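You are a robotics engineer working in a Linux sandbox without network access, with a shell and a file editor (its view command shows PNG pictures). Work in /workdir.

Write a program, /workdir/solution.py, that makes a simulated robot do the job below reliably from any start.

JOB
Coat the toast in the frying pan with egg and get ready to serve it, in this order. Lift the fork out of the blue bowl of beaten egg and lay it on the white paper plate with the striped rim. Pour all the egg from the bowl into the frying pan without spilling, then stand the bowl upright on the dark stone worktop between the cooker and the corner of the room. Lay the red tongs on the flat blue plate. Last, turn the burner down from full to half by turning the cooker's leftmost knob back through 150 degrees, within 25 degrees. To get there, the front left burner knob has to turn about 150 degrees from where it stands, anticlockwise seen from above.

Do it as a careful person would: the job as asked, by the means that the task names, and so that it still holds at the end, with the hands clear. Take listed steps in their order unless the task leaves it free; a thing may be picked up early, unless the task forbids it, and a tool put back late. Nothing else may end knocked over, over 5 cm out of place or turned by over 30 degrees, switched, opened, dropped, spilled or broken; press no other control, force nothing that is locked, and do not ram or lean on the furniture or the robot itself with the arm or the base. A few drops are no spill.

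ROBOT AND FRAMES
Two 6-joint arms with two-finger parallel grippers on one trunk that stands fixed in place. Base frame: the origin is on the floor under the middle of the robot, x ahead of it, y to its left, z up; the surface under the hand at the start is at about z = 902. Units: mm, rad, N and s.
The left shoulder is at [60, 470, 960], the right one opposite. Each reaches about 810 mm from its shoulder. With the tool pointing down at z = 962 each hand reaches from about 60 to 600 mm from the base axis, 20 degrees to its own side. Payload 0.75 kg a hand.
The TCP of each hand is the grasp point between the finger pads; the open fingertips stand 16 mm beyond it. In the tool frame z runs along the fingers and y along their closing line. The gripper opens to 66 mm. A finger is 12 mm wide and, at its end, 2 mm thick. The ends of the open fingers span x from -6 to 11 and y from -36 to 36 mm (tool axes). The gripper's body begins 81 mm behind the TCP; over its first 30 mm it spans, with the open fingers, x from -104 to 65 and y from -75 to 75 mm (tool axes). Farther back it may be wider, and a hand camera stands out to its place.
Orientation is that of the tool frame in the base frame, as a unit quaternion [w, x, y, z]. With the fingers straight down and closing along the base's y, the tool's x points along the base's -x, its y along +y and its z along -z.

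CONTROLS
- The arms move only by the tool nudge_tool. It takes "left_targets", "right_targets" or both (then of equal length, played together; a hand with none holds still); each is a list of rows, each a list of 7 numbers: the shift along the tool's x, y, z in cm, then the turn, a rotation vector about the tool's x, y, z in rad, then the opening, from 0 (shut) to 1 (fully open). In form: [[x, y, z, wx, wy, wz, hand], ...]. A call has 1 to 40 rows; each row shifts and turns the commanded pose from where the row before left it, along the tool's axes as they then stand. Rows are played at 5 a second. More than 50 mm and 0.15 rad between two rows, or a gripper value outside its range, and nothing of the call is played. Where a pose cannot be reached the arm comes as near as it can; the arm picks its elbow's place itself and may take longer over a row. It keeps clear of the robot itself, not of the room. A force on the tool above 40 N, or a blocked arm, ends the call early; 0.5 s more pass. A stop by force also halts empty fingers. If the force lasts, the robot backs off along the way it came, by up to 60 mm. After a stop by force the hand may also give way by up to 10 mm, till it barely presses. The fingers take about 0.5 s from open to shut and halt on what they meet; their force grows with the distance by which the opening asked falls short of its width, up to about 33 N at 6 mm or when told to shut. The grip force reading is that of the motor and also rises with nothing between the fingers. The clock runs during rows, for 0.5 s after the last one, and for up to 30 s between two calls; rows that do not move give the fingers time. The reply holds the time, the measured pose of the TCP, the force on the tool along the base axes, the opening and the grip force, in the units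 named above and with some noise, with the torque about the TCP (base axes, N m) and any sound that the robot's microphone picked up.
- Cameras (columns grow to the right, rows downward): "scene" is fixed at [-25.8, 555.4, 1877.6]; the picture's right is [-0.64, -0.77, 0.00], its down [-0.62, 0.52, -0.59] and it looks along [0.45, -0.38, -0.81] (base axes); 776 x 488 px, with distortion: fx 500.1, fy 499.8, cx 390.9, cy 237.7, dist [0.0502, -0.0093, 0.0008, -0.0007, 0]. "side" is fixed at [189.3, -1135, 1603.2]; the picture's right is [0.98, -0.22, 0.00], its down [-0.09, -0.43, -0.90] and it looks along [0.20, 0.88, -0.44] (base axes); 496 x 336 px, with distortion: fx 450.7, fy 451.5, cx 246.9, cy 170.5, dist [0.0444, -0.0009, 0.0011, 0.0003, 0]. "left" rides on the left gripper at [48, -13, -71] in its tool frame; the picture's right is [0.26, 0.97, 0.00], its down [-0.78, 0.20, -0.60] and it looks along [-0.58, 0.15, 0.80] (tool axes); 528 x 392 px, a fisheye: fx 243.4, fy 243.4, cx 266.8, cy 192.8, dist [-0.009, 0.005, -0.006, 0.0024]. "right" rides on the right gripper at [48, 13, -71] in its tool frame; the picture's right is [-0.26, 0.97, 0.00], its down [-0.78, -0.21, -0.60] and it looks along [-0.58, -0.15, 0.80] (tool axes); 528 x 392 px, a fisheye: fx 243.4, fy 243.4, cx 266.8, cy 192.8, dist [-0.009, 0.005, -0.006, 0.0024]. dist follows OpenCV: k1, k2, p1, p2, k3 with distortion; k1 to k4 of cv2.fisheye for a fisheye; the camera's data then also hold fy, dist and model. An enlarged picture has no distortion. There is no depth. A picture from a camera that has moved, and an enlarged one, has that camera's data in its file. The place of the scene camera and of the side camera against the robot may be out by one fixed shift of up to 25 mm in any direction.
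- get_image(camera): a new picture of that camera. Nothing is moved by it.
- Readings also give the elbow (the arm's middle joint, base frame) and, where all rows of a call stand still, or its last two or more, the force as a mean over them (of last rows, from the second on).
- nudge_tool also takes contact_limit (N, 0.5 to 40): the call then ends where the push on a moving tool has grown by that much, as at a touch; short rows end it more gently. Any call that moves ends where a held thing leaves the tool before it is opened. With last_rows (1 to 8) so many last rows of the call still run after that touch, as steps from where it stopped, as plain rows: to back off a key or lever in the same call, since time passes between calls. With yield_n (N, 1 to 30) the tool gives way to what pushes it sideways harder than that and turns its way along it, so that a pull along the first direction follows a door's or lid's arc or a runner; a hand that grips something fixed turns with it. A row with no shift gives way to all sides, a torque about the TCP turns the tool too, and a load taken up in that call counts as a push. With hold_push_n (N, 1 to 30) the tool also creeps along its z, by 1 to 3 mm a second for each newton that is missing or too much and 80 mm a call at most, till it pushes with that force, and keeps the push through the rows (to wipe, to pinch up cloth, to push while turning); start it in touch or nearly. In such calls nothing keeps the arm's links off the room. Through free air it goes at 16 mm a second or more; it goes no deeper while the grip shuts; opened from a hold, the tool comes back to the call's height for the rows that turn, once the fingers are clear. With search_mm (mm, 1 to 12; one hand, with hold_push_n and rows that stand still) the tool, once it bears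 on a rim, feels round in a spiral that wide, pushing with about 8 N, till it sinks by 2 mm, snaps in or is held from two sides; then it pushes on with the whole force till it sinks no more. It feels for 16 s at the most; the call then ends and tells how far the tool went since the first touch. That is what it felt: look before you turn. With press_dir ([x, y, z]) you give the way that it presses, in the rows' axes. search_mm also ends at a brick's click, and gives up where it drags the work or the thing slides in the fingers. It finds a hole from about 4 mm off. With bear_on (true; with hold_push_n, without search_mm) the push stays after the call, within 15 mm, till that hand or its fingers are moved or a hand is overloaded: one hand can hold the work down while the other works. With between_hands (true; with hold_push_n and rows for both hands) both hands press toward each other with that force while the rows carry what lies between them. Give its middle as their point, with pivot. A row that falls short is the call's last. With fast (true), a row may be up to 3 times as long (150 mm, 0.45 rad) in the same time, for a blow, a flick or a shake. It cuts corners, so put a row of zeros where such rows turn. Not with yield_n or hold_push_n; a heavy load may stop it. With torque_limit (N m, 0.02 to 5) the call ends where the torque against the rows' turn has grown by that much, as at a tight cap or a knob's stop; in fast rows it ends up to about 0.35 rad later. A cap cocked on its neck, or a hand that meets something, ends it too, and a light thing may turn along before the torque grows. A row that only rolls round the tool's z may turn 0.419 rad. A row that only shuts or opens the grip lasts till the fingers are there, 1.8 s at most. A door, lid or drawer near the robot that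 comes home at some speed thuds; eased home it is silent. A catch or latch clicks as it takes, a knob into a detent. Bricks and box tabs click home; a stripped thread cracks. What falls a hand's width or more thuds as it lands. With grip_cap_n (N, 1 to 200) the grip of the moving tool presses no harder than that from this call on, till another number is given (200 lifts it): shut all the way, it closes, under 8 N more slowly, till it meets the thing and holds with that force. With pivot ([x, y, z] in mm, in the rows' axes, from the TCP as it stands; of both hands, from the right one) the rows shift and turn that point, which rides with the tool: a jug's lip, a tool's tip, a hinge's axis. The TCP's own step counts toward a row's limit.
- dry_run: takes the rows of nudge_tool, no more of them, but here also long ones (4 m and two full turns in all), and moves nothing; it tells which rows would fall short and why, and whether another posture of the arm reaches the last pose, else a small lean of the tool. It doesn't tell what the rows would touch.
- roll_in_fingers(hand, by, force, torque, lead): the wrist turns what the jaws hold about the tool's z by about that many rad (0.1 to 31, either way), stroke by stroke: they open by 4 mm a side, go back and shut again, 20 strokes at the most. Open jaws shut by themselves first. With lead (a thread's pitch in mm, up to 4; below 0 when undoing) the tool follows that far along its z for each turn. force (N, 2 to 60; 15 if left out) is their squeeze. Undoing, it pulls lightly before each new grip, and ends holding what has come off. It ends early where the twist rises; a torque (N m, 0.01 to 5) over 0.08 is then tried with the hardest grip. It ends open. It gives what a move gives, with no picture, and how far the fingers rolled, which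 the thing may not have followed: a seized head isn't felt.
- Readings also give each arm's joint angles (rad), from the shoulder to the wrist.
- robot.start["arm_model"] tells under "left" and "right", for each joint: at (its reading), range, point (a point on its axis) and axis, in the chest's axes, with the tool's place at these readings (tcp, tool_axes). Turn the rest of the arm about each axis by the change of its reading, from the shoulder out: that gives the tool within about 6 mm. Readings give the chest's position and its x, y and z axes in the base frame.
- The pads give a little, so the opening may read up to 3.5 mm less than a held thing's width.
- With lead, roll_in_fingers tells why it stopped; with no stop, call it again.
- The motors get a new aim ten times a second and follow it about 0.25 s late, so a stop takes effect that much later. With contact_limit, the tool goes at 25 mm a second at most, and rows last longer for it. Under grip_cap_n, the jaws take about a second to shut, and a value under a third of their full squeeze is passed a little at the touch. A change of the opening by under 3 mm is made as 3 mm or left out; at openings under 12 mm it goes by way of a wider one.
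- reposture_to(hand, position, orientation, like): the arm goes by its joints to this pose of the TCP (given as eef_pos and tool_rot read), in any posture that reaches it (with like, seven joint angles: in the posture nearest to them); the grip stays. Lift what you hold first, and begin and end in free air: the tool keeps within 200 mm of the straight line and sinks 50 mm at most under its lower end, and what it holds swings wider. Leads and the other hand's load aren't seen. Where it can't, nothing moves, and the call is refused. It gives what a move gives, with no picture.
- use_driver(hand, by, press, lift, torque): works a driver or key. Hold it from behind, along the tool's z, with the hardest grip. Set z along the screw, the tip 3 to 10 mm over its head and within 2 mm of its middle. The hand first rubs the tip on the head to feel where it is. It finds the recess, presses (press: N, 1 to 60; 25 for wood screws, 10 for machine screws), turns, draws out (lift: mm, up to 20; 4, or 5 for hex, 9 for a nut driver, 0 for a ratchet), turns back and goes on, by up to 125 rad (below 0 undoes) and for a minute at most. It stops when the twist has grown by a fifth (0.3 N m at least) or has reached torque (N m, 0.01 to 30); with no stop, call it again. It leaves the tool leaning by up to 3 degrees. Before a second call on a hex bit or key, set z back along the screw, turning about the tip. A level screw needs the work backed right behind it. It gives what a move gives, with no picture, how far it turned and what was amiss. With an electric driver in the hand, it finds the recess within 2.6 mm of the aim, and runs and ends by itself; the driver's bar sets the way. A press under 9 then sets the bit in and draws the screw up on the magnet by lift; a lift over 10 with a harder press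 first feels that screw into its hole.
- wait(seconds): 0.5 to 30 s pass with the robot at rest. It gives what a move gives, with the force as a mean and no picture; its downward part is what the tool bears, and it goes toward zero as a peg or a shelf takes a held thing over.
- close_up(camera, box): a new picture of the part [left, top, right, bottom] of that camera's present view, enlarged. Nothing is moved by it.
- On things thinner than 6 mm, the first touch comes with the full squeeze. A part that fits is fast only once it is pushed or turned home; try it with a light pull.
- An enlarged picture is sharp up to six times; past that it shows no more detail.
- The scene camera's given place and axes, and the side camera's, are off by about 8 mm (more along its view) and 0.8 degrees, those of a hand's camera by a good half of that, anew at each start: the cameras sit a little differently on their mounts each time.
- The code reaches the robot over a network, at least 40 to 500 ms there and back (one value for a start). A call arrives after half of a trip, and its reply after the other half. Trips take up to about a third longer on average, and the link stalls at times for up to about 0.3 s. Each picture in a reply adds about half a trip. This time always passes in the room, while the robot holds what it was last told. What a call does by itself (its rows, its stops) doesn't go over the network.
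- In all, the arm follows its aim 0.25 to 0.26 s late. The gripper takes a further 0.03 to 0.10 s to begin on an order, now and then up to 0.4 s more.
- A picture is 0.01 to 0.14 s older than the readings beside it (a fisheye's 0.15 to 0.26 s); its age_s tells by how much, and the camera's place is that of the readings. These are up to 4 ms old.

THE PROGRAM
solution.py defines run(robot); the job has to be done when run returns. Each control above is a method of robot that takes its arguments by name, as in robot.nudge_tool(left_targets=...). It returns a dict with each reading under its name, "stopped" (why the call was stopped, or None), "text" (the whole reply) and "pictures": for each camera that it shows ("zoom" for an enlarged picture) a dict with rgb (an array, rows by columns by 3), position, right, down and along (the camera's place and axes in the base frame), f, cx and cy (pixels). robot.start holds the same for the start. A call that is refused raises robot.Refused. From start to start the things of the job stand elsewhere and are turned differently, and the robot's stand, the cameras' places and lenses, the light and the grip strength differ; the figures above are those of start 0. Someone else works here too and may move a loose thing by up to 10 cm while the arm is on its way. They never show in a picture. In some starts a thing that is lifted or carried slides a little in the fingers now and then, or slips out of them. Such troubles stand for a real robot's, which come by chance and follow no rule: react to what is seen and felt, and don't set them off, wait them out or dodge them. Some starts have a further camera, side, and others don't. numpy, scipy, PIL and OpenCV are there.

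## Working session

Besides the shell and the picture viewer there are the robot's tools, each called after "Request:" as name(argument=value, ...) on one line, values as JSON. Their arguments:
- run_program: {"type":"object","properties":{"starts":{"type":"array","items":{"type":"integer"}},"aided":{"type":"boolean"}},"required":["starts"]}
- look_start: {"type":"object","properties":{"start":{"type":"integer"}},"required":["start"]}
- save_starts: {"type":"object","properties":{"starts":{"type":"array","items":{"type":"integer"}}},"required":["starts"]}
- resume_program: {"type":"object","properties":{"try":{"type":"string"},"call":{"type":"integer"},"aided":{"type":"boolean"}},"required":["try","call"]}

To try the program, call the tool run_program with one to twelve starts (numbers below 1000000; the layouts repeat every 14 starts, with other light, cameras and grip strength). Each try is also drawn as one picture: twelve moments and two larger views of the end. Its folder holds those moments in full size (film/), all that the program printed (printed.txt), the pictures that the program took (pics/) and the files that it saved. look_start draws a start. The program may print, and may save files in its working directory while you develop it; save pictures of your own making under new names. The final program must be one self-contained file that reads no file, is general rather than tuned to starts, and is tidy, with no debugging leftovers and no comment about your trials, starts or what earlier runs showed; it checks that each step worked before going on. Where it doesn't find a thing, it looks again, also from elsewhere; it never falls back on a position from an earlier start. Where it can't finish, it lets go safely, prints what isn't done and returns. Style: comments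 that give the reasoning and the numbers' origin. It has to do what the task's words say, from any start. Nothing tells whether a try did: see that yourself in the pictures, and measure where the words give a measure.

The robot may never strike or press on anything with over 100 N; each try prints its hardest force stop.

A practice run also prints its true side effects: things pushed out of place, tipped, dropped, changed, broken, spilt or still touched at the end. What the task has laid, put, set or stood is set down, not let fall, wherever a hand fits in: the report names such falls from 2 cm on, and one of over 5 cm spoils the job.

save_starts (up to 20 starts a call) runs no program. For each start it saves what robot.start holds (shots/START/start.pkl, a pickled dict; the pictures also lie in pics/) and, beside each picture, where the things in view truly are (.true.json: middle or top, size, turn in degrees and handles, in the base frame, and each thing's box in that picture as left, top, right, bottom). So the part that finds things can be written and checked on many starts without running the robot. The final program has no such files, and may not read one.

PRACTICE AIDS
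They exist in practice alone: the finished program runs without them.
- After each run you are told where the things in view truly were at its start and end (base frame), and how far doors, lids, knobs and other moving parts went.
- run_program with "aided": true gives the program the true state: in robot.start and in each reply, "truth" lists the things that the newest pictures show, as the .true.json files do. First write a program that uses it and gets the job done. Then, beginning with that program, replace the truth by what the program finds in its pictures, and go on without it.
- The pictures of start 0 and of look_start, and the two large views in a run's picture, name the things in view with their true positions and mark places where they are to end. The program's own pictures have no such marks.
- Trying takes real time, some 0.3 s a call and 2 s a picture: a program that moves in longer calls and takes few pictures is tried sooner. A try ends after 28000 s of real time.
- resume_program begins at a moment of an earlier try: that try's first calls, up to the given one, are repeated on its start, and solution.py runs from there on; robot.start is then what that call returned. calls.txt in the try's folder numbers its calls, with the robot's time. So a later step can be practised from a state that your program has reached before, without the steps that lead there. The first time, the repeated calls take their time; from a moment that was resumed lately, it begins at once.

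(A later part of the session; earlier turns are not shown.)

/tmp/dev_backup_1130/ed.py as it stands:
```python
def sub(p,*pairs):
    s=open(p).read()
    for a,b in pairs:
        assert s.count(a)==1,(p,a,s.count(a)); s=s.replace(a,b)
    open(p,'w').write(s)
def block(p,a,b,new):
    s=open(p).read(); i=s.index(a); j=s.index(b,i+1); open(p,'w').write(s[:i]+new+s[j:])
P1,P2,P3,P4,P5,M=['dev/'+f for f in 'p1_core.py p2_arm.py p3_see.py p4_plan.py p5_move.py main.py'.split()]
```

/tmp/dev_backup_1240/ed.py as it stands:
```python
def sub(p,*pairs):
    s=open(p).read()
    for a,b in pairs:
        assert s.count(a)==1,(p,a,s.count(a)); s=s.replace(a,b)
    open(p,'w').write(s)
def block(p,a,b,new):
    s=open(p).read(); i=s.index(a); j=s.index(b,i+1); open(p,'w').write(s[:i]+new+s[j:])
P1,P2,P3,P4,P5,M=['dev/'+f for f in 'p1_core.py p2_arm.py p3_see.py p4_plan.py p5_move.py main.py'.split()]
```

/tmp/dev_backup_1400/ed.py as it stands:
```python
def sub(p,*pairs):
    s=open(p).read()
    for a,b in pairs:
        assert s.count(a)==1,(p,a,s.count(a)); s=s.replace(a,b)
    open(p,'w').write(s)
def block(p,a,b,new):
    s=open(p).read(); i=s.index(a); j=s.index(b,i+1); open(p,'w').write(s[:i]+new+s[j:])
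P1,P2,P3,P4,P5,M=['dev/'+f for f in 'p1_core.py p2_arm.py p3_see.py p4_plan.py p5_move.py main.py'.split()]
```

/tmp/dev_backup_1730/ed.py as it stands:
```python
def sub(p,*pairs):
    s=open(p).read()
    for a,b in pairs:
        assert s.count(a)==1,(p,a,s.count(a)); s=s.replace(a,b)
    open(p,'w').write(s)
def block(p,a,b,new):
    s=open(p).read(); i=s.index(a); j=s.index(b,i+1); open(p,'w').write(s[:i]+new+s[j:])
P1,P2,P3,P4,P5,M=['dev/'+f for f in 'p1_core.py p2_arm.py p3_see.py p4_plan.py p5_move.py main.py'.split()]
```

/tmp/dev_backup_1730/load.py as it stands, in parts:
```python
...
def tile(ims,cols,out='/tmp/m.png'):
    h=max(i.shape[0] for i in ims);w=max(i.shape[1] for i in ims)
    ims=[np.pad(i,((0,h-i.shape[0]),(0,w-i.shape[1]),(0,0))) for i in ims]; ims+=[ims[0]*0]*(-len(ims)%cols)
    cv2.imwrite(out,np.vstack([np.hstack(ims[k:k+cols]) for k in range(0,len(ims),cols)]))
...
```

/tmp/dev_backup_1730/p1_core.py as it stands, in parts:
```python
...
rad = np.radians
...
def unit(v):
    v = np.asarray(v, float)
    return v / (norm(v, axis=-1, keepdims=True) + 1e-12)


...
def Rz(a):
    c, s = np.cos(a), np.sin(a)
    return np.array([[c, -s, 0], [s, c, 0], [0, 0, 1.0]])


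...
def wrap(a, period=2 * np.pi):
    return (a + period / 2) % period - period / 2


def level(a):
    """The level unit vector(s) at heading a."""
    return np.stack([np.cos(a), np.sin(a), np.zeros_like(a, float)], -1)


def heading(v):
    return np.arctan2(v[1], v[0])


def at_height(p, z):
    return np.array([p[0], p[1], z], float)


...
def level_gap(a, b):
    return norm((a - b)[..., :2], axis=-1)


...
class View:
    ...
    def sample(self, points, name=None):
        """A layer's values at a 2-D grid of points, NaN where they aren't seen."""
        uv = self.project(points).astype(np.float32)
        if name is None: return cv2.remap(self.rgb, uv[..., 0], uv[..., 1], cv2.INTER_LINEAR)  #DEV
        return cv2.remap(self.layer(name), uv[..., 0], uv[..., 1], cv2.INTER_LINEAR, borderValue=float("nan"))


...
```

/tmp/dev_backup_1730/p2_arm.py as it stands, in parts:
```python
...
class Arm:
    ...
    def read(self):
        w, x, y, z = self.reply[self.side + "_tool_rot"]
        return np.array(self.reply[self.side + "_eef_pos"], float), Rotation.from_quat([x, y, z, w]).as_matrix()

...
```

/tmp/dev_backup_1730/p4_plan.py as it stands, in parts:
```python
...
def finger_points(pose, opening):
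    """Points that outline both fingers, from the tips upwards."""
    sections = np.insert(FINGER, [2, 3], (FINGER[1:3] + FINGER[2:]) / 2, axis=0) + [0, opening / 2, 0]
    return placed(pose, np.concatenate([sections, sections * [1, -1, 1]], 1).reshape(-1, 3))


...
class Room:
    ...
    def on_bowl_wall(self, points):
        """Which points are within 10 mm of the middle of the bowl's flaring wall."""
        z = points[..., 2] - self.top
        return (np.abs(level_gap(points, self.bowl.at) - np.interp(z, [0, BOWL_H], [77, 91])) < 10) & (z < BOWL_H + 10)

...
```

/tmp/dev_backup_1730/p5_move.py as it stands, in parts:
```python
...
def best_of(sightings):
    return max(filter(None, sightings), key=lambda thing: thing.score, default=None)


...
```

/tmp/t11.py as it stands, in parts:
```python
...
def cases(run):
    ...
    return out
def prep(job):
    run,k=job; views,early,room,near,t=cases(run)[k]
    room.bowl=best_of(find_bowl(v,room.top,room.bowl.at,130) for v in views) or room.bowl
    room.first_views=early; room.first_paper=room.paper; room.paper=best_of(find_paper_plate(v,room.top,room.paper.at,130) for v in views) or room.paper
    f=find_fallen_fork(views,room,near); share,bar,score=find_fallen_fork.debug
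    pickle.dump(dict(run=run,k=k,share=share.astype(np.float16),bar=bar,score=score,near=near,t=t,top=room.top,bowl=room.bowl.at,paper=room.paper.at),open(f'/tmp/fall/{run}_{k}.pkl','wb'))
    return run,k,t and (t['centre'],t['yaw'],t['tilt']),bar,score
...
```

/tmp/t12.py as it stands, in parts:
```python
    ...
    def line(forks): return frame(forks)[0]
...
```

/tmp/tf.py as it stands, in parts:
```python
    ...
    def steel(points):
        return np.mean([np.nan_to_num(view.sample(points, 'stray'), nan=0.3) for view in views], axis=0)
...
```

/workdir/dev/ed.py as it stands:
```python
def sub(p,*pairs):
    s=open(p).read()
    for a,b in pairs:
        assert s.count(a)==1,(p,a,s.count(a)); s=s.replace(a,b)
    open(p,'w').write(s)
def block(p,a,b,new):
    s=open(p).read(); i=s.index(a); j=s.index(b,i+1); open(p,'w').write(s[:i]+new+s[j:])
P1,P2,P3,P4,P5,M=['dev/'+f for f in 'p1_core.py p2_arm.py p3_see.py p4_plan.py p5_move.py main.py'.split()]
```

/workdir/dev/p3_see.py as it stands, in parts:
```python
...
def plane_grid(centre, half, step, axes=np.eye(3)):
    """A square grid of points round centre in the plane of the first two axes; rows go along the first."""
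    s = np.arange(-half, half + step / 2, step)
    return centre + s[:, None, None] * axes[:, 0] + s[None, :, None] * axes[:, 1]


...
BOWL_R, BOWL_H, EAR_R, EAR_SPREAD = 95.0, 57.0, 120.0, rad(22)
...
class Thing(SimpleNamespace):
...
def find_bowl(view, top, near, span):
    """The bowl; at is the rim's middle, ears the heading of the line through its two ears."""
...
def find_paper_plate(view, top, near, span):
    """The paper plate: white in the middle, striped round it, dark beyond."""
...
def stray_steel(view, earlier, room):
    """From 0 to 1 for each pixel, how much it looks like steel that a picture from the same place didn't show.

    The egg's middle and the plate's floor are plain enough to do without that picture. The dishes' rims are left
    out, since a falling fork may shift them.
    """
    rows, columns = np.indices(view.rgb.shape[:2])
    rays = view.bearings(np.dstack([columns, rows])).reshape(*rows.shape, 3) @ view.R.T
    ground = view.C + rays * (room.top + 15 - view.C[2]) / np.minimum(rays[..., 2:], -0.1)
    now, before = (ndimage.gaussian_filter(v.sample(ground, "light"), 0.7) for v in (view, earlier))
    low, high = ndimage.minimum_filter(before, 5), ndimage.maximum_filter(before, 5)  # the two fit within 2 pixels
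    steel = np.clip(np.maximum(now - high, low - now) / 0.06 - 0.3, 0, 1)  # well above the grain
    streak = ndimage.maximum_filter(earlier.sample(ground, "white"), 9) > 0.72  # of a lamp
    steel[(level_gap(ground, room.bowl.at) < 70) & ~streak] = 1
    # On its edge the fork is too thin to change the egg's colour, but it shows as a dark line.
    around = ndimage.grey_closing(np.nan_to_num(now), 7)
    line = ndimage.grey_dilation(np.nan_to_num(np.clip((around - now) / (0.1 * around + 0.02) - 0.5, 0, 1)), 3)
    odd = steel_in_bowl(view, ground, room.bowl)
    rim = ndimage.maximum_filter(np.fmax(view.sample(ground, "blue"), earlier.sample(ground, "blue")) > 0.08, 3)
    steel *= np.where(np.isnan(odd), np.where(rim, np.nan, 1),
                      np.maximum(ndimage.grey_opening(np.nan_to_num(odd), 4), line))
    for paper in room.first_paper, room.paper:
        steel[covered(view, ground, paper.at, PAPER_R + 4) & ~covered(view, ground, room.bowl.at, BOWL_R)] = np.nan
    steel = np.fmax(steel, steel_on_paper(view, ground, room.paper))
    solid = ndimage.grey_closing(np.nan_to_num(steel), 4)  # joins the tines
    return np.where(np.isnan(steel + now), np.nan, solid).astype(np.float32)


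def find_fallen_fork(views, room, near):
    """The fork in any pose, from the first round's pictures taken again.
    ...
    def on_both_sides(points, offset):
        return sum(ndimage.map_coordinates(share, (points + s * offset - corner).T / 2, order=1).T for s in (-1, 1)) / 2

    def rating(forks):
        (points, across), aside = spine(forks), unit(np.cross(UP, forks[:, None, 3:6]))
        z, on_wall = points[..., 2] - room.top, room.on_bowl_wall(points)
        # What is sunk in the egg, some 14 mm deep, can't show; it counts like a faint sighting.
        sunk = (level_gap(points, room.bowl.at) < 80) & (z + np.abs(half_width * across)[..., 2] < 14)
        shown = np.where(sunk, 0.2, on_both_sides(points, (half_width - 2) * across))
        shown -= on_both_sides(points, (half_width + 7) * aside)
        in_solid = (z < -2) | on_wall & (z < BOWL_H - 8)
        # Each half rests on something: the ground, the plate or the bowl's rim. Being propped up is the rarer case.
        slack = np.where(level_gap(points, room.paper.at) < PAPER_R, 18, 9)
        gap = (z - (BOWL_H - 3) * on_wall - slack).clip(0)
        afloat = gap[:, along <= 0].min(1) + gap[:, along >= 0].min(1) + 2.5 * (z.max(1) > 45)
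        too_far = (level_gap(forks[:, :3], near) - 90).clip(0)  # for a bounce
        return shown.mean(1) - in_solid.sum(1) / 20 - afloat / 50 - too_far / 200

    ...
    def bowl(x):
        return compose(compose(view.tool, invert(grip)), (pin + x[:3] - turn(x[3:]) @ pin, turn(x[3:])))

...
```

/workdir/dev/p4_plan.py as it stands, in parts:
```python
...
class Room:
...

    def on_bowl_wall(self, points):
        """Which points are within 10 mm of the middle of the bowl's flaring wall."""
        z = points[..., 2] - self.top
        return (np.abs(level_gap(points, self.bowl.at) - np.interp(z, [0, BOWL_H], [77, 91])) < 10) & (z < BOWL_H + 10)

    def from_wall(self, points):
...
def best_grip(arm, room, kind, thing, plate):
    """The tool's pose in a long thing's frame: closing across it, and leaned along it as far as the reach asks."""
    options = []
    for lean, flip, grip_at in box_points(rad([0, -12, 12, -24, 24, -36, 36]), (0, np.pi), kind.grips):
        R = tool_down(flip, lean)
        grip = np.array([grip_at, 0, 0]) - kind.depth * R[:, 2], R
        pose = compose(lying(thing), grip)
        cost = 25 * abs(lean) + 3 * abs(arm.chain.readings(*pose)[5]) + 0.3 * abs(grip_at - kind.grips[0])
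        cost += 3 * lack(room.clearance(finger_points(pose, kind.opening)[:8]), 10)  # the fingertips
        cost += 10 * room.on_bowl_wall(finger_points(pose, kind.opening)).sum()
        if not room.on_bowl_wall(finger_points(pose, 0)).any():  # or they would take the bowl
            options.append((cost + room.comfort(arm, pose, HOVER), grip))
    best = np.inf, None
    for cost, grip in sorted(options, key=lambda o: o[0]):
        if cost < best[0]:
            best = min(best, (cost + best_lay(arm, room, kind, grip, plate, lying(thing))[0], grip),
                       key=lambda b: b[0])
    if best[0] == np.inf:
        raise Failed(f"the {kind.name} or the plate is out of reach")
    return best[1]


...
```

```bash
cd /workdir; for s in 45 43 16 30 34 37 40 47; do echo == $s; sed -n '/STEP laying the fork/,$p' runs/023_start$s/trace.txt | grep -E "  > (DROP|fallen|grip|TAKE|fork|lay|slipped)|stopped| g=[1-9][0-9]" | sed "s/\[(0\..*//; s/'box'.*//; s/{'name': 'salad fork', //; s/(\[[^]]*, [^]]*, [^]]*, [^]]*, [^]]*\]), [0-9.]*)//" | awk '/  >/ || /stopped/ {print; p=0; next} !p{print "      " $(NF-1),$NF; p=1}' | cut -c1-210 | tail -n +4 | head -40; done
```

```text
== 45
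  > lay 6.865 14.999
  > DROP 2 [ 557.5  295.1 1032.8]
      w=0.0 g=23.6
  > slipped [557.4 295.2 940.2]
  > fallen fork [557.4 295.2 940.2] (([590.9, 286.6, 928.4]), yaw=-0.638, pitch=-0.025, score=0.264, propped=False) ( ['centre': [564.0, 270.0, 930.0], 'size': [136.0, 22.0, 24.0], 'yaw': -7.0, 'tilt': 0, 'foot
  > grip [-16.    0.    4.9]
  > TAKE FAILED
  > fallen fork [590.9 286.6 933.2] (([583.9, 245.5, 933.3]), yaw=0.529, pitch=-0.044, score=0.270, propped=False) ( ['centre': [566.0, 269.0, 930.0], 'size': [136.0, 22.0, 24.0], 'yaw': -7.0, 'tilt': 0, 'foot_
  > grip [-2.   0.   4.6]
  > TAKE FAILED
  > fallen fork [583.9 245.5 933.2] (([571.1, 268.1, 941.1]), yaw=-0.123, pitch=-0.001, score=0.265, propped=False) ( ['centre': [568.0, 269.0, 930.0], 'size': [136.0, 22.0, 24.0], 'yaw': -7.0, 'tilt': 0, 'foot
  > grip [-1.   0.   4.9]
      w=4.7 g=33.0
  > lay 6.915 14.999
      w=4.7 g=33.0
  > fork (([505.8, 531.3, 935.2]), score=0.667, yaw=0.226) 
== 43
  > lay 17.827 0.0
  > DROP 3 [ 517.4  320.9 1028.8]
      w=0.0 g=15.7
  > slipped [517.4 320.9 936. ]
  > fallen fork [517.4 320.9 936. ] (([521.9, 261.4, 932.4]), yaw=-0.200, pitch=-0.001, score=0.437, propped=False) ( ['centre': [519.0, 266.0, 930.0], 'size': [136.0, 22.0, 24.0], 'yaw': -6.0, 'tilt': 0, 'foot
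  > grip [-15.   0.   5.]
      w=8.3 g=21.8
  > lay 18.336 0.0
      w=8.3 g=22.4
  > fork (([543.6, 574.5, 931. ]), score=0.696, yaw=0.017) 
== 16
  > lay 6.801 -45.0
  > DROP 5 [ 481.   365.8 1027.1]
      w=0.0 g=20.2
  > slipped [481.  365.9 938.6]
  > fallen fork [481.  365.9 938.6] (([496.3, 305.9, 963.9]), yaw=-0.606, pitch=0.422, score=0.556, propped=True) ( ['centre': [490.0, 309.0, 959.0], 'size': [136.0, 22.0, 24.0], 'yaw': -34.0, 'tilt': 26, 'foot
  > grip [-2.   0.   4.6]
      w=6.8 g=26.2
  > lay 3.772 -45.0
      w=7.2 g=25.6
  > fork (([454.4, 497.6, 933.6]), score=0.533, yaw=5.497) 
== 30
  > lay 8.248 -45.0
  > DROP 4 [ 488.4  333.2 1018.9]
      w=0.0 g=24.4
  > slipped [488.3 333.3 937.8]
  > fallen fork [488.3 333.3 937.8] (([510.9, 262.2, 935.8]), yaw=-0.076, pitch=-0.021, score=0.425, propped=False) ( ['centre': [514.0, 266.0, 930.0], 'size': [136.0, 22.0, 24.0], 'yaw': 1.0, 'tilt': 0, 'foot_
  > grip [0. 0. 5.]
      w=5.7 g=31.2
  > lay 8.548 -45.0
      w=5.7 g=31.2
  > fork (([484.3, 472.2, 932.8]), score=0.509, yaw=2.426) 
  > fork (([433.2, 512.4, 932.8]), score=0.573, yaw=5.602) 
  > fork (([482.7, 474.2, 932.8]), score=0.492, yaw=2.443) 
== 34
  > lay 0.656 0.0
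  > DROP 2 [ 512.9  296.3 1031.9]
      w=0.0 g=22.7
  > slipped [512.7 296.3 940.5]
  > fallen fork [512.7 296.3 940.5] (([513.7, 265.2, 939.4]), yaw=-0.172, pitch=-0.002, score=0.438, propped=False) ( ['centre': [512.0, 268.0, 930.0], 'size': [136.0, 22.0, 24.0], 'yaw': -6.0, 'tilt': 0, 'foot
  > grip [0. 0. 5.]
      w=5.8 g=28.8
  > lay 0.579 -14.999
      w=5.8 g=29.1
  > fork (([539.9, 600.3, 935.5]), score=0.595, yaw=6.056) 
== 37
  > lay 8.554 -29.999
  > DROP 3 [ 570.9  325.8 1033.8]
      w=0.0 g=23.0
  > slipped [570.7 325.9 937.5]
  > fallen fork [570.7 325.9 937.5] (([570.5, 270.4, 937.3]), yaw=-0.071, pitch=-0.001, score=0.337, propped=False) ( ['centre': [567.0, 269.0, 930.0], 'size': [136.0, 22.0, 24.0], 'yaw': -7.0, 'tilt': 0, 'foot
  > grip [-1.   0.   4.9]
      w=5.0 g=28.6
  > lay 22.223 29.999
      w=5.0 g=28.5
  > fork (([585.2, 472.5, 932.5]), score=0.674, yaw=0.471) 
== 40
  > lay 3.871 29.999
  > DROP 5 [ 582.3  426.4 1029.3]
      w=0.0 g=16.7
  > slipped [582.7 427.1 936.3]
  > fallen fork [582.7 427.1 936.3] (([582.4, 345.4, 912.9]), yaw=-0.217, pitch=-0.039, score=0.2, propped=False) ( ['centre': [541.0, 280.0, 927.0], 'size': [136.0, 22.0, 24.0], 'yaw': -37.0, 'tilt': 131, 'foo
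  > grip [-16.    0.    4.9]
      w=0.0 g=15.5
  > TAKE FAILED
  > fallen fork [582.4 345.4 929.3] (([533.5, 288.8, 913.4]), yaw=-1.101, pitch=-0.161, score=0.262, propped=False) ( ['centre': [536.0, 282.0, 927.0], 'size': [136.0, 22.0, 24.0], 'yaw': -39.0, 'tilt': 131, 'f
  > grip [-16.    0.    4.9]
      w=3.6 g=22.4
  > lay 29.608 -29.999
      w=1.3 g=18.6
  > fork (([610.9, 601.4, 931.3]), score=0.541, yaw=5.864) 
== 47
  > lay 0.884 0.0
  > DROP 2 [ 552.7  298.3 1029.4]
      w=0.0 g=19.3
  > slipped [552.7 298.4 937.7]
  > fallen fork [552.7 298.4 937.7] (([564.4, 265.5, 938.1]), yaw=-0.154, pitch=0.015, score=0.385, propped=False) ( ['centre': [563.0, 269.0, 930.0], 'size': [136.0, 22.0, 24.0], 'yaw': -7.0, 'tilt': 0, 'foot_
  > grip [-1.   0.   4.9]
      w=5.5 g=24.8
  > lay 4.076 29.999
      w=5.5 g=25.1
  > fork (([505.3, 499.3, 932.7]), score=0.551, yaw=0.541) 
```

```bash
cd /workdir && cat > /tmp/t13.py <<'E'
exec(open('/tmp/t11.py').read().split("def prep")[0])
ims=[]
for run in sys.argv[1:]:
    views,early,room,near,t=cases(run)[0]
    room.bowl=best_of(find_bowl(v,room.top,room.bowl.at,130) for v in views) or room.bowl
    room.first_views=early; room.first_paper=room.paper
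    for i in (0,1,3,4,5,6,7,9,10):
        v=views[i]; v.layers['steel']=stray_steel(v,early[i],room)
        g=plane_grid(at_height(room.bowl.at,room.top+22),85,0.7)[::-1,::-1]
        im=v.sample(g)[...,::-1].copy(); s=v.sample(g,'steel'); m=np.repeat((np.nan_to_num(s)*255).astype(np.uint8)[...,None],3,2); m[np.isnan(s)]=(80,0,0)
        cv2.putText(im,run+' '+str(i),(0,12),0,0.45,(0,0,255)); ims+=[im,m]
tile(ims,6)
E
python3 /tmp/t13.py 023_start45 023_start40
```

```text
(no output)
```

View /tmp/m.png

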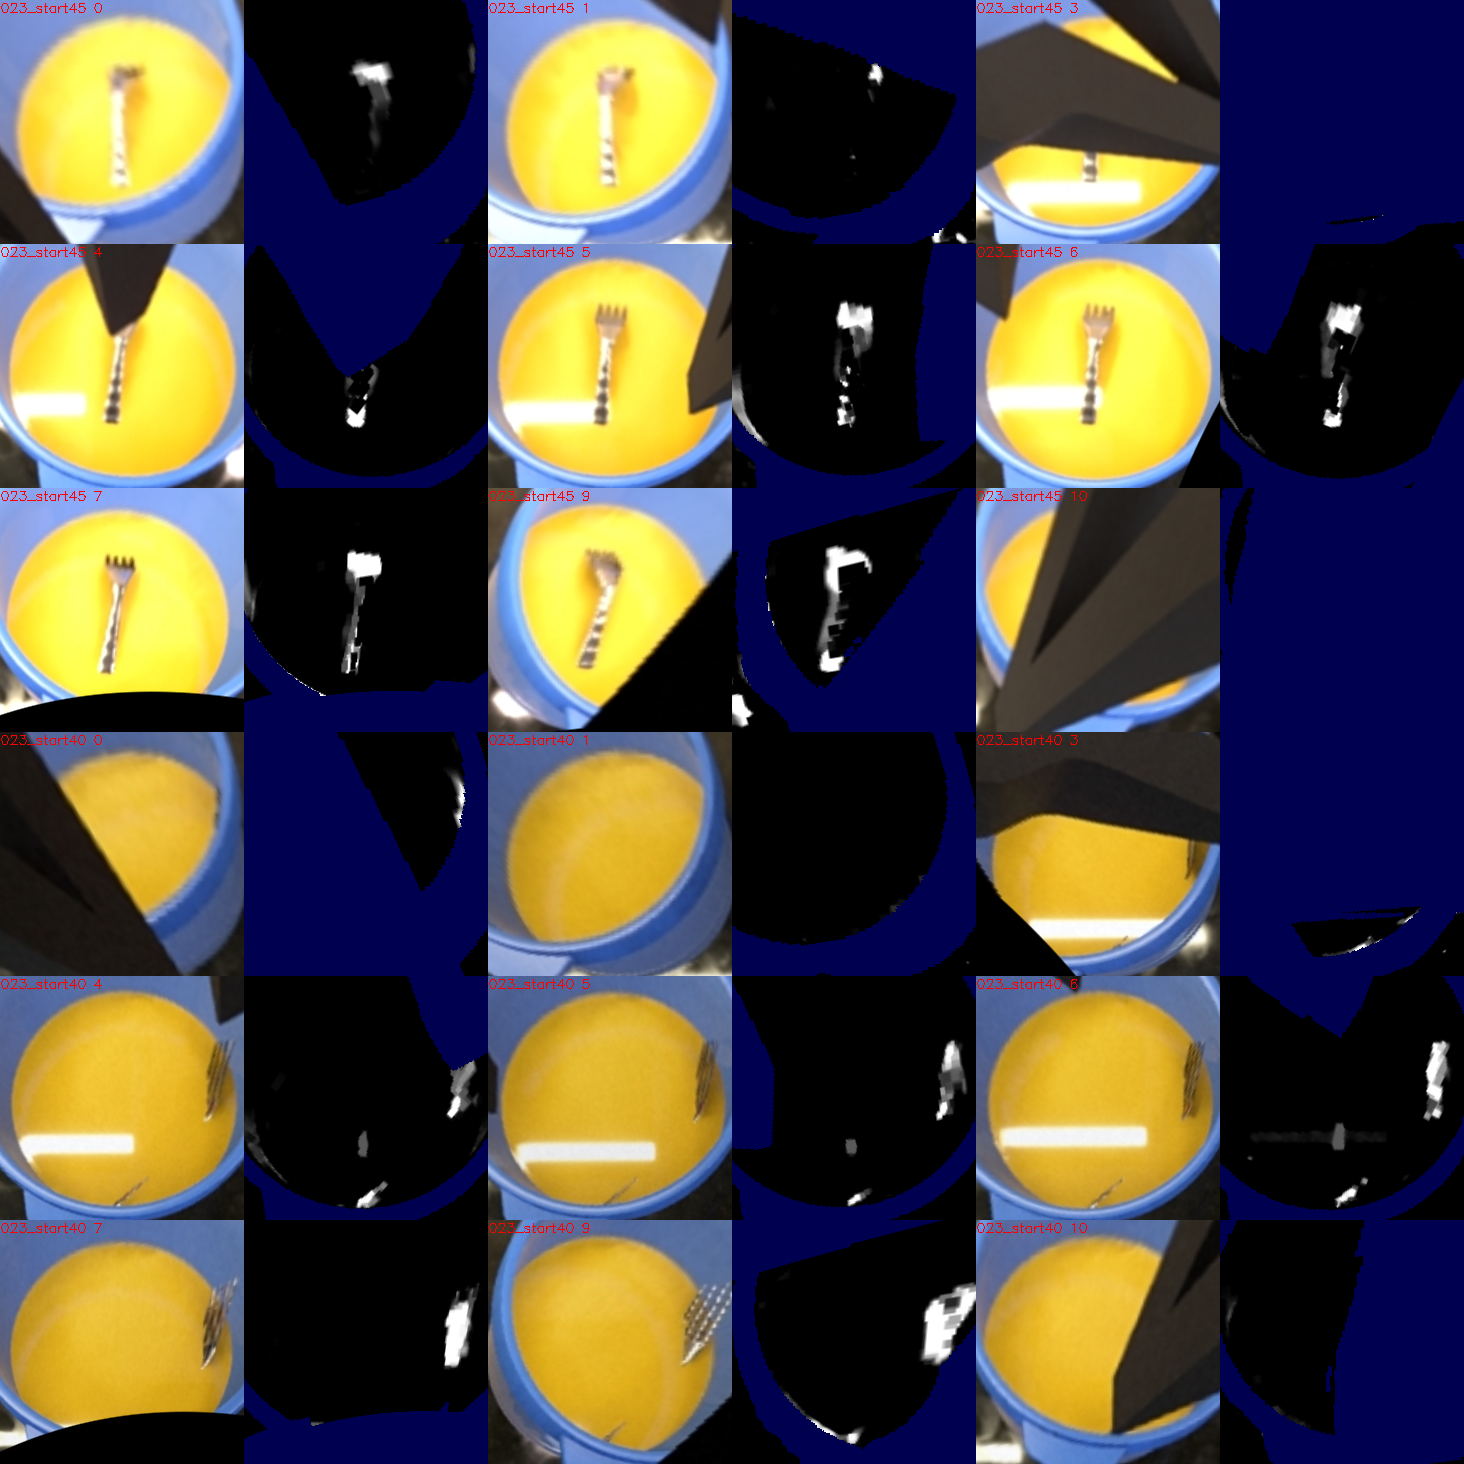

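```bash
cd /workdir && python3 - <<'E'
exec(open('dev/ed.py').read())
sub(P3,('''    streak = ndimage.maximum_filter(earlier.sample(ground, "white"), 9) > 0.72  # of a lamp
    steel[(level_gap(ground, room.bowl.at) < 70) & ~streak] = 1
''','''    steel[level_gap(ground, room.bowl.at) < 70] = 1
'''),
('''        z, on_wall = points[..., 2] - room.top, room.on_bowl_wall(points)
''','''        z, edge = points[..., 2] - room.top, np.abs(half_width * across)[..., 2]
        in_bowl = level_gap(points, room.bowl.at) < 80
'''),
('''        sunk = (level_gap(points, room.bowl.at) < 80) & (z + np.abs(half_width * across)[..., 2] < 14)
        shown = np.where(sunk, 0.2, on_both_sides(points, (half_width - 2) * across))
''','''        shown = np.where(in_bowl & (z + edge < 14), 0.2, on_both_sides(points, (half_width - 2) * across))
'''),
("in_solid = (z < -2) | on_wall & (z < BOWL_H - 8)","in_solid = (z - edge < 4 * in_bowl - 5) | room.on_bowl_wall(points, 4) & (z < BOWL_H - 6)"),
("gap = (z - (BOWL_H - 3) * on_wall - slack)","gap = (z - (BOWL_H - 3) * room.on_bowl_wall(points, 10) - slack)"))
sub(P4,('''    def on_bowl_wall(self, points):
        """Which points are within 10 mm of the middle of the bowl's flaring wall."""
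        z = points[..., 2] - self.top
        return (np.abs(level_gap(points, self.bowl.at) - np.interp(z, [0, BOWL_H], [77, 91])) < 10) & (z < BOWL_H + 10)
''','''    def on_bowl_wall(self, points, within):
        """Which points are within so many mm of the middle of the bowl's flaring wall."""
        z = points[..., 2] - self.top
        off = level_gap(points, self.bowl.at) - np.interp(z, [0, BOWL_H], [77, 91])
        return (np.abs(off) < within) & (z < BOWL_H + within)
'''),("room.on_bowl_wall(finger_points(pose, kind.opening))","room.on_bowl_wall(finger_points(pose, kind.opening), 10)"),("room.on_bowl_wall(finger_points(pose, 0))","room.on_bowl_wall(finger_points(pose, 0), 10)"))
E
cat > /tmp/t15.py <<'E'
exec(open('/tmp/t11.py').read().split("def prep")[0])
def one(job):
    run,k=job; views,early,room,near,t=cases(run)[k]
    if not t: return '',1
    room.bowl=best_of(find_bowl(v,room.top,room.bowl.at,130) for v in views) or room.bowl
    room.first_views=early; room.first_paper=room.paper; room.paper=best_of(find_paper_plate(v,room.top,room.paper.at,130) for v in views) or room.paper
    find_fallen_fork(views,room,near); _,f,s=find_fallen_fork.debug
    w=unit(f[3:6]); b=unit(np.cross(np.cross(w,f[6:]),w)); c=f[:3]-6.5*b
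    R=Rz(rad(t['yaw'])); e=R.T@(c-t['centre']); dy=np.degrees(wrap(heading(w)-rad(t['yaw'])))
    good=abs(e[0])<18 and abs(e[1])<9 and abs(dy)<14
    return f"{run}_{k} {s:.2f} e={e.round(0)} dy={dy:.0f} pitch={-np.degrees(np.arcsin(w[2])):.0f} tilt={np.degrees(np.arccos(b[2])):.0f}/{t['tilt']} r={level_gap(np.array(t['centre']),room.bowl.at):.0f} {'' if good else 'BAD'}",good
if __name__=='__main__':
    jobs=[]
    for f in sorted(glob.glob('runs/*/trace.txt')):
        n=open(f).read().count('> fallen fork'); jobs+=[(f.split('/')[1],k) for k in range(min(n,2))]
    with Pool(2) as p: R=p.map(one,jobs,1)
    for r in R:
        if not r[1] or r[0] and float(r[0].split()[1])<0.42: print(r[0])
    print(sum(r[1] for r in R),len(R))
E
time python3 /tmp/t15.py
```

```text
018_start20_0 0.31 e=[ 7.  5. -0.] dy=-4 pitch=-14 tilt=164/169 r=24 
018_start24_1 0.41 e=[ -10. -105.  -34.] dy=132 pitch=-14 tilt=164/27 r=99 BAD
019_start16_0 0.39 e=[-2.  1.  2.] dy=-1 pitch=-3 tilt=3/1 r=165 
019_start30_0 0.30 e=[ -8. -13.  -3.] dy=-3 pitch=-2 tilt=99/0 r=159 BAD
019_start30_1 0.30 e=[ -8. -12.  -0.] dy=-2 pitch=-5 tilt=96/0 r=158 BAD
020_start37_0 0.30 e=[ 8.  1. -3.] dy=-4 pitch=-8 tilt=130/169 r=23 
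020_start37_1 0.30 e=[ 8.  1. -1.] dy=-5 pitch=-7 tilt=105/169 r=13 
021_start34_0 0.30 e=[ 4. -2.  0.] dy=3 pitch=-14 tilt=165/169 r=17 
021_start34_1 0.30 e=[ 5. -3.  0.] dy=5 pitch=-14 tilt=165/169 r=17 
021_start37_0 0.28 e=[ -87. -124.    2.] dy=64 pitch=4 tilt=124/87 r=151 BAD
023_start40_0 0.20 e=[-108.  214.    1.] dy=80 pitch=3 tilt=12/131 r=44 BAD
023_start40_1 0.40 e=[ 6. -3. -1.] dy=1 pitch=-7 tilt=109/131 r=43 
42 47
real	3m1.885s
user	5m35.195s
sys	0m21.492s
```

```bash
cd /workdir && python3 - <<'E'
exec(open('dev/ed.py').read())
sub(P3,('''    steel = np.clip(np.maximum(now - high, low - now) / 0.06 - 0.3, 0, 1)  # well above the grain
''','''    change = np.clip(np.maximum(now - high, low - now) / 0.06 - 0.3, 0, 1)  # well above the grain
    steel = np.where(np.isnan(change), np.nan, ndimage.grey_dilation(np.nan_to_num(change), 3))
'''),
('''    for paper in room.first_paper, room.paper:
''','''    streak = ndimage.grey_opening(view.sample(ground, "white") > 0.72, 9)  # of a lamp: white, and wider than the fork
    steel[ndimage.maximum_filter(streak, 7) & np.isfinite(odd)] = np.nan
    for paper in room.first_paper, room.paper:
'''),
("(z + edge < 14), 0.2,","(z + edge < 14), 0.15,"),
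("near) - 90).clip(0)  # for a bounce","near) - 110).clip(0)  # for a bounce, and for the hand's run-on"),("too_far / 200","too_far / 400"))
E
time python3 /tmp/t15.py
```

```text
018_start20_0 0.29 e=[13. -8.  1.] dy=16 pitch=-11 tilt=147/169 r=24 BAD
018_start24_1 0.38 e=[-74.  51. -32.] dy=12 pitch=-2 tilt=70/27 r=99 BAD
019_start16_0 0.41 e=[-4.  1.  2.] dy=-1 pitch=-3 tilt=5/1 r=165 
019_start30_0 0.37 e=[ -9. -13.  -3.] dy=-4 pitch=-3 tilt=101/0 r=159 BAD
019_start30_1 0.39 e=[  1. -13.  -2.] dy=177 pitch=-2 tilt=99/0 r=158 BAD
019_start33_0 0.63 e=[-3. -2. -3.] dy=176 pitch=0 tilt=6/0 r=159 BAD
020_start37_0 0.30 e=[ 8.  1. -2.] dy=-4 pitch=-7 tilt=134/169 r=23 
020_start37_1 0.30 e=[12.  4. -0.] dy=-12 pitch=-7 tilt=108/169 r=13 
021_start34_0 0.28 e=[9. 8. 5.] dy=-6 pitch=-11 tilt=144/169 r=17 
021_start34_1 0.27 e=[ 17. -18.   5.] dy=31 pitch=-7 tilt=106/169 r=17 BAD
021_start37_0 0.34 e=[ -85. -123.    1.] dy=63 pitch=1 tilt=127/87 r=151 BAD
023_start40_0 0.25 e=[-94. 258.   3.] dy=68 pitch=17 tilt=159/131 r=44 BAD
023_start40_1 0.40 e=[ 6. -3. -1.] dy=2 pitch=-7 tilt=110/131 r=43 
39 47
real	3m11.787s
user	5m52.426s
sys	0m21.586s
```

```bash
cd /workdir && python3 - <<'E'
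exec(open('dev/ed.py').read())
sub(P3,('''    change = np.clip(np.maximum(now - high, low - now) / 0.06 - 0.3, 0, 1)  # well above the grain
    steel = np.where(np.isnan(change), np.nan, ndimage.grey_dilation(np.nan_to_num(change), 3))
''','''    steel = np.clip(np.maximum(now - high, low - now) / 0.06 - 0.3, 0, 1)  # well above the grain
'''))
E
cat > /tmp/t16.py <<'E'
exec(open('/tmp/t11.py').read().split("def prep")[0])
ims=[]
for a in sys.argv[1:]:
    run,k=a[:-2],int(a[-1]); views,early,room,near,t=cases(run)[k]
    room.bowl=best_of(find_bowl(v,room.top,room.bowl.at,130) for v in views) or room.bowl
    room.first_views=early; room.first_paper=room.paper; room.paper=best_of(find_paper_plate(v,room.top,room.paper.at,130) for v in views) or room.paper
    f=find_fallen_fork(views,room,near); print(f,t['centre'],t['yaw'],near)
    g=plane_grid(at_height(near,room.top+15),200,1.3)[::-1,::-1]; px=lambda p:tuple(int(x) for x in ((near+200-p)/1.3)[[1,0]])
    def draw(m):
        w=level(f.yaw); cv2.line(m,px(f.at-64*w),px(f.at+64*w),(0,0,255),1); tc=np.array(t['centre']); tw=level(rad(t['yaw'])); cv2.line(m,px(tc-64*tw),px(tc+64*tw),(0,255,0),1); return m
    for i in (5,6):
        v=views[i]; im=v.sample(g)[...,::-1].copy(); s=v.sample(g,'steel'); m=np.repeat((np.nan_to_num(s)*255).astype(np.uint8)[...,None],3,2); m[np.isnan(s)]=(80,0,0); ims+=[im,m]
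    s=find_fallen_fork.debug[0][:,:,:20].max(2)[::-1,::-1]; ims.append(draw(cv2.resize(np.repeat((s*255).astype(np.uint8)[...,None],3,2),im.shape[:2])))
tile(ims,5)
E
python3 /tmp/t16.py 021_start37_0 023_start40_0 019_start30_0 018_start24_1
```

```text
Thing(at=array([490.6, 300.8, 921.5]), yaw=1.2746555475343866, pitch=0.033851520137215554, score=0.27900504014178495, propped=False) [587.0, 416.0, 924.0] -3.0 [568.4 326.9 937.6]
Thing(at=array([618.6, 542.6, 923.9]), yaw=0.6033452352662365, pitch=0.31652908660872914, score=0.2522002960478203, propped=False) [541.0, 280.0, 927.0] -37.0 [582.7 427.1 936.3]
Thing(at=array([484.6, 399.4, 921.9]), yaw=0.09746924342238576, pitch=-0.048126852552243304, score=0.29550878834566535, propped=False) [485.0, 420.0, 926.0] 23.0 [478.6 390.1 937.5]
Thing(at=array([479.7, 412.6, 924.1]), yaw=2.3048895854243208, pitch=-0.02433008254522941, score=0.35401312638190974, propped=False) [467.0, 334.0, 955.0] -49.0 [440.9 308.2 956.4]
```

View /tmp/m.png

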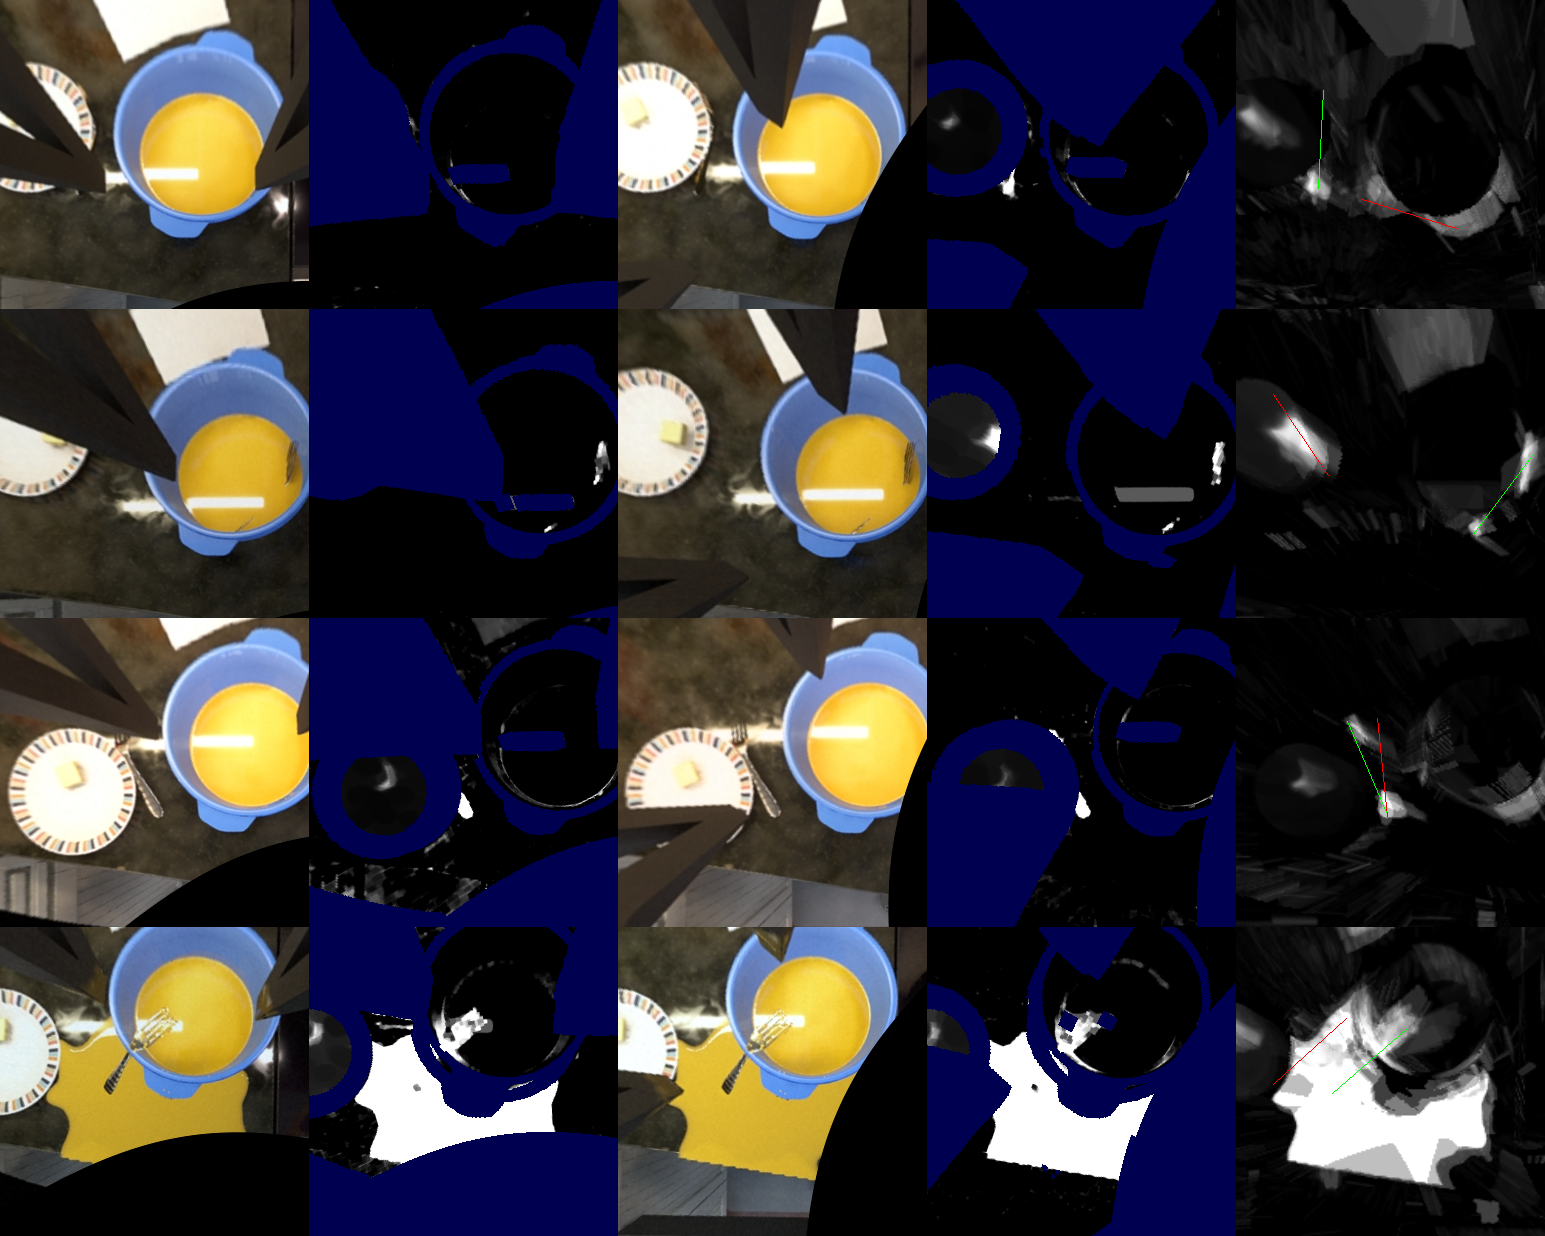

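```bash
cd /workdir; ls; wc -l dev/*.py; cat dev/p0_dev.py
```

```text
dev
pics
runs
shots
solution.py
start0
tr.py
    66 dev/base0.py
     6 dev/build.py
    25 dev/cam.py
     8 dev/ed.py
    27 dev/fitq.py
    19 dev/forkset.py
    13 dev/lint.py
    34 dev/load.py
    22 dev/load0.py
   429 dev/main.py
    12 dev/mont.py
    12 dev/p0_dev.py
   394 dev/p1_core.py
   114 dev/p2_arm.py
   454 dev/p3_see.py
   278 dev/p4_plan.py
   139 dev/p5_move.py
    51 dev/plantest.py
     9 dev/poses.py
    22 dev/resume.py
    59 dev/sfm.py
     8 dev/show.py
    30 dev/x1.py
    31 dev/x2.py
    35 dev/x3.py
  2297 total
import re, pickle, time, traceback  #DEV
np.set_printoptions(precision=1,suppress=True,linewidth=200,legacy='1.25')  #DEV
_TR=[]  #DEV
def TRACE(*a):  #DEV
    _TR.append(' '.join(map(str,a)))  #DEV
KEPT=[]; MOVES=[]; NOTES={}; T0=time.time(); DRY=False; DROP='fork'  #DEV
def KEEP(view,side): KEPT.append(view); TRACE(f'   view {len(KEPT)-1} {side} wall={time.time()-T0:.0f}')  #DEV
def LOG(arm,rows,options,free=False):  #DEV
    r=arm.reply; p,R=arm.pose; F=np.array(r[arm.side+'_ft_force']); MOVES.append((arm.side,arm.chain.inverse(*arm.told),arm.chain.inverse(*arm.read),F,r[arm.side+'_wrist_torque'],len(rows),arm.way.copy(),free,arm.chain.readings(*arm.goal),bool(arm.held),r['t'],r['stopped']))  #DEV
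    TRACE(f"   t={r['t']:.1f} wall={time.time()-T0:.0f} {arm.side[0]} n={len(rows)} {options or ''} p={p.round(0)} off={(p-arm.goal[0]).round(1)} rot={np.degrees(rotvec(R@arm.goal[1].T))} m={arm.chain.margin(p,R):.0f} F={F.round(0)} w={arm.width} g={r[arm.side+'_gripper_force']}", r['stopped'] or '', *[f'{k}={v}' for k,v in r.items() if 'sound' in k or 'hear' in k or 'short' in k])  #DEV
def DUMP(**k): open('trace.txt','w').write('\n'.join(_TR)); pickle.dump(dict(views=[dict(v.__dict__,layers={},chain=v.chain and (v.chain.mirror,v.chain.errors)) for v in KEPT],moves=MOVES,notes=NOTES,**k),open('log.pkl','wb'))  #DEV
def SAY(*a): TRACE('  >',re.sub(r'(\.\d{3})\d+',r'\1',' '.join(map(str,a)).replace('Thing(at=array','(').replace('array','')))  #DEV
```

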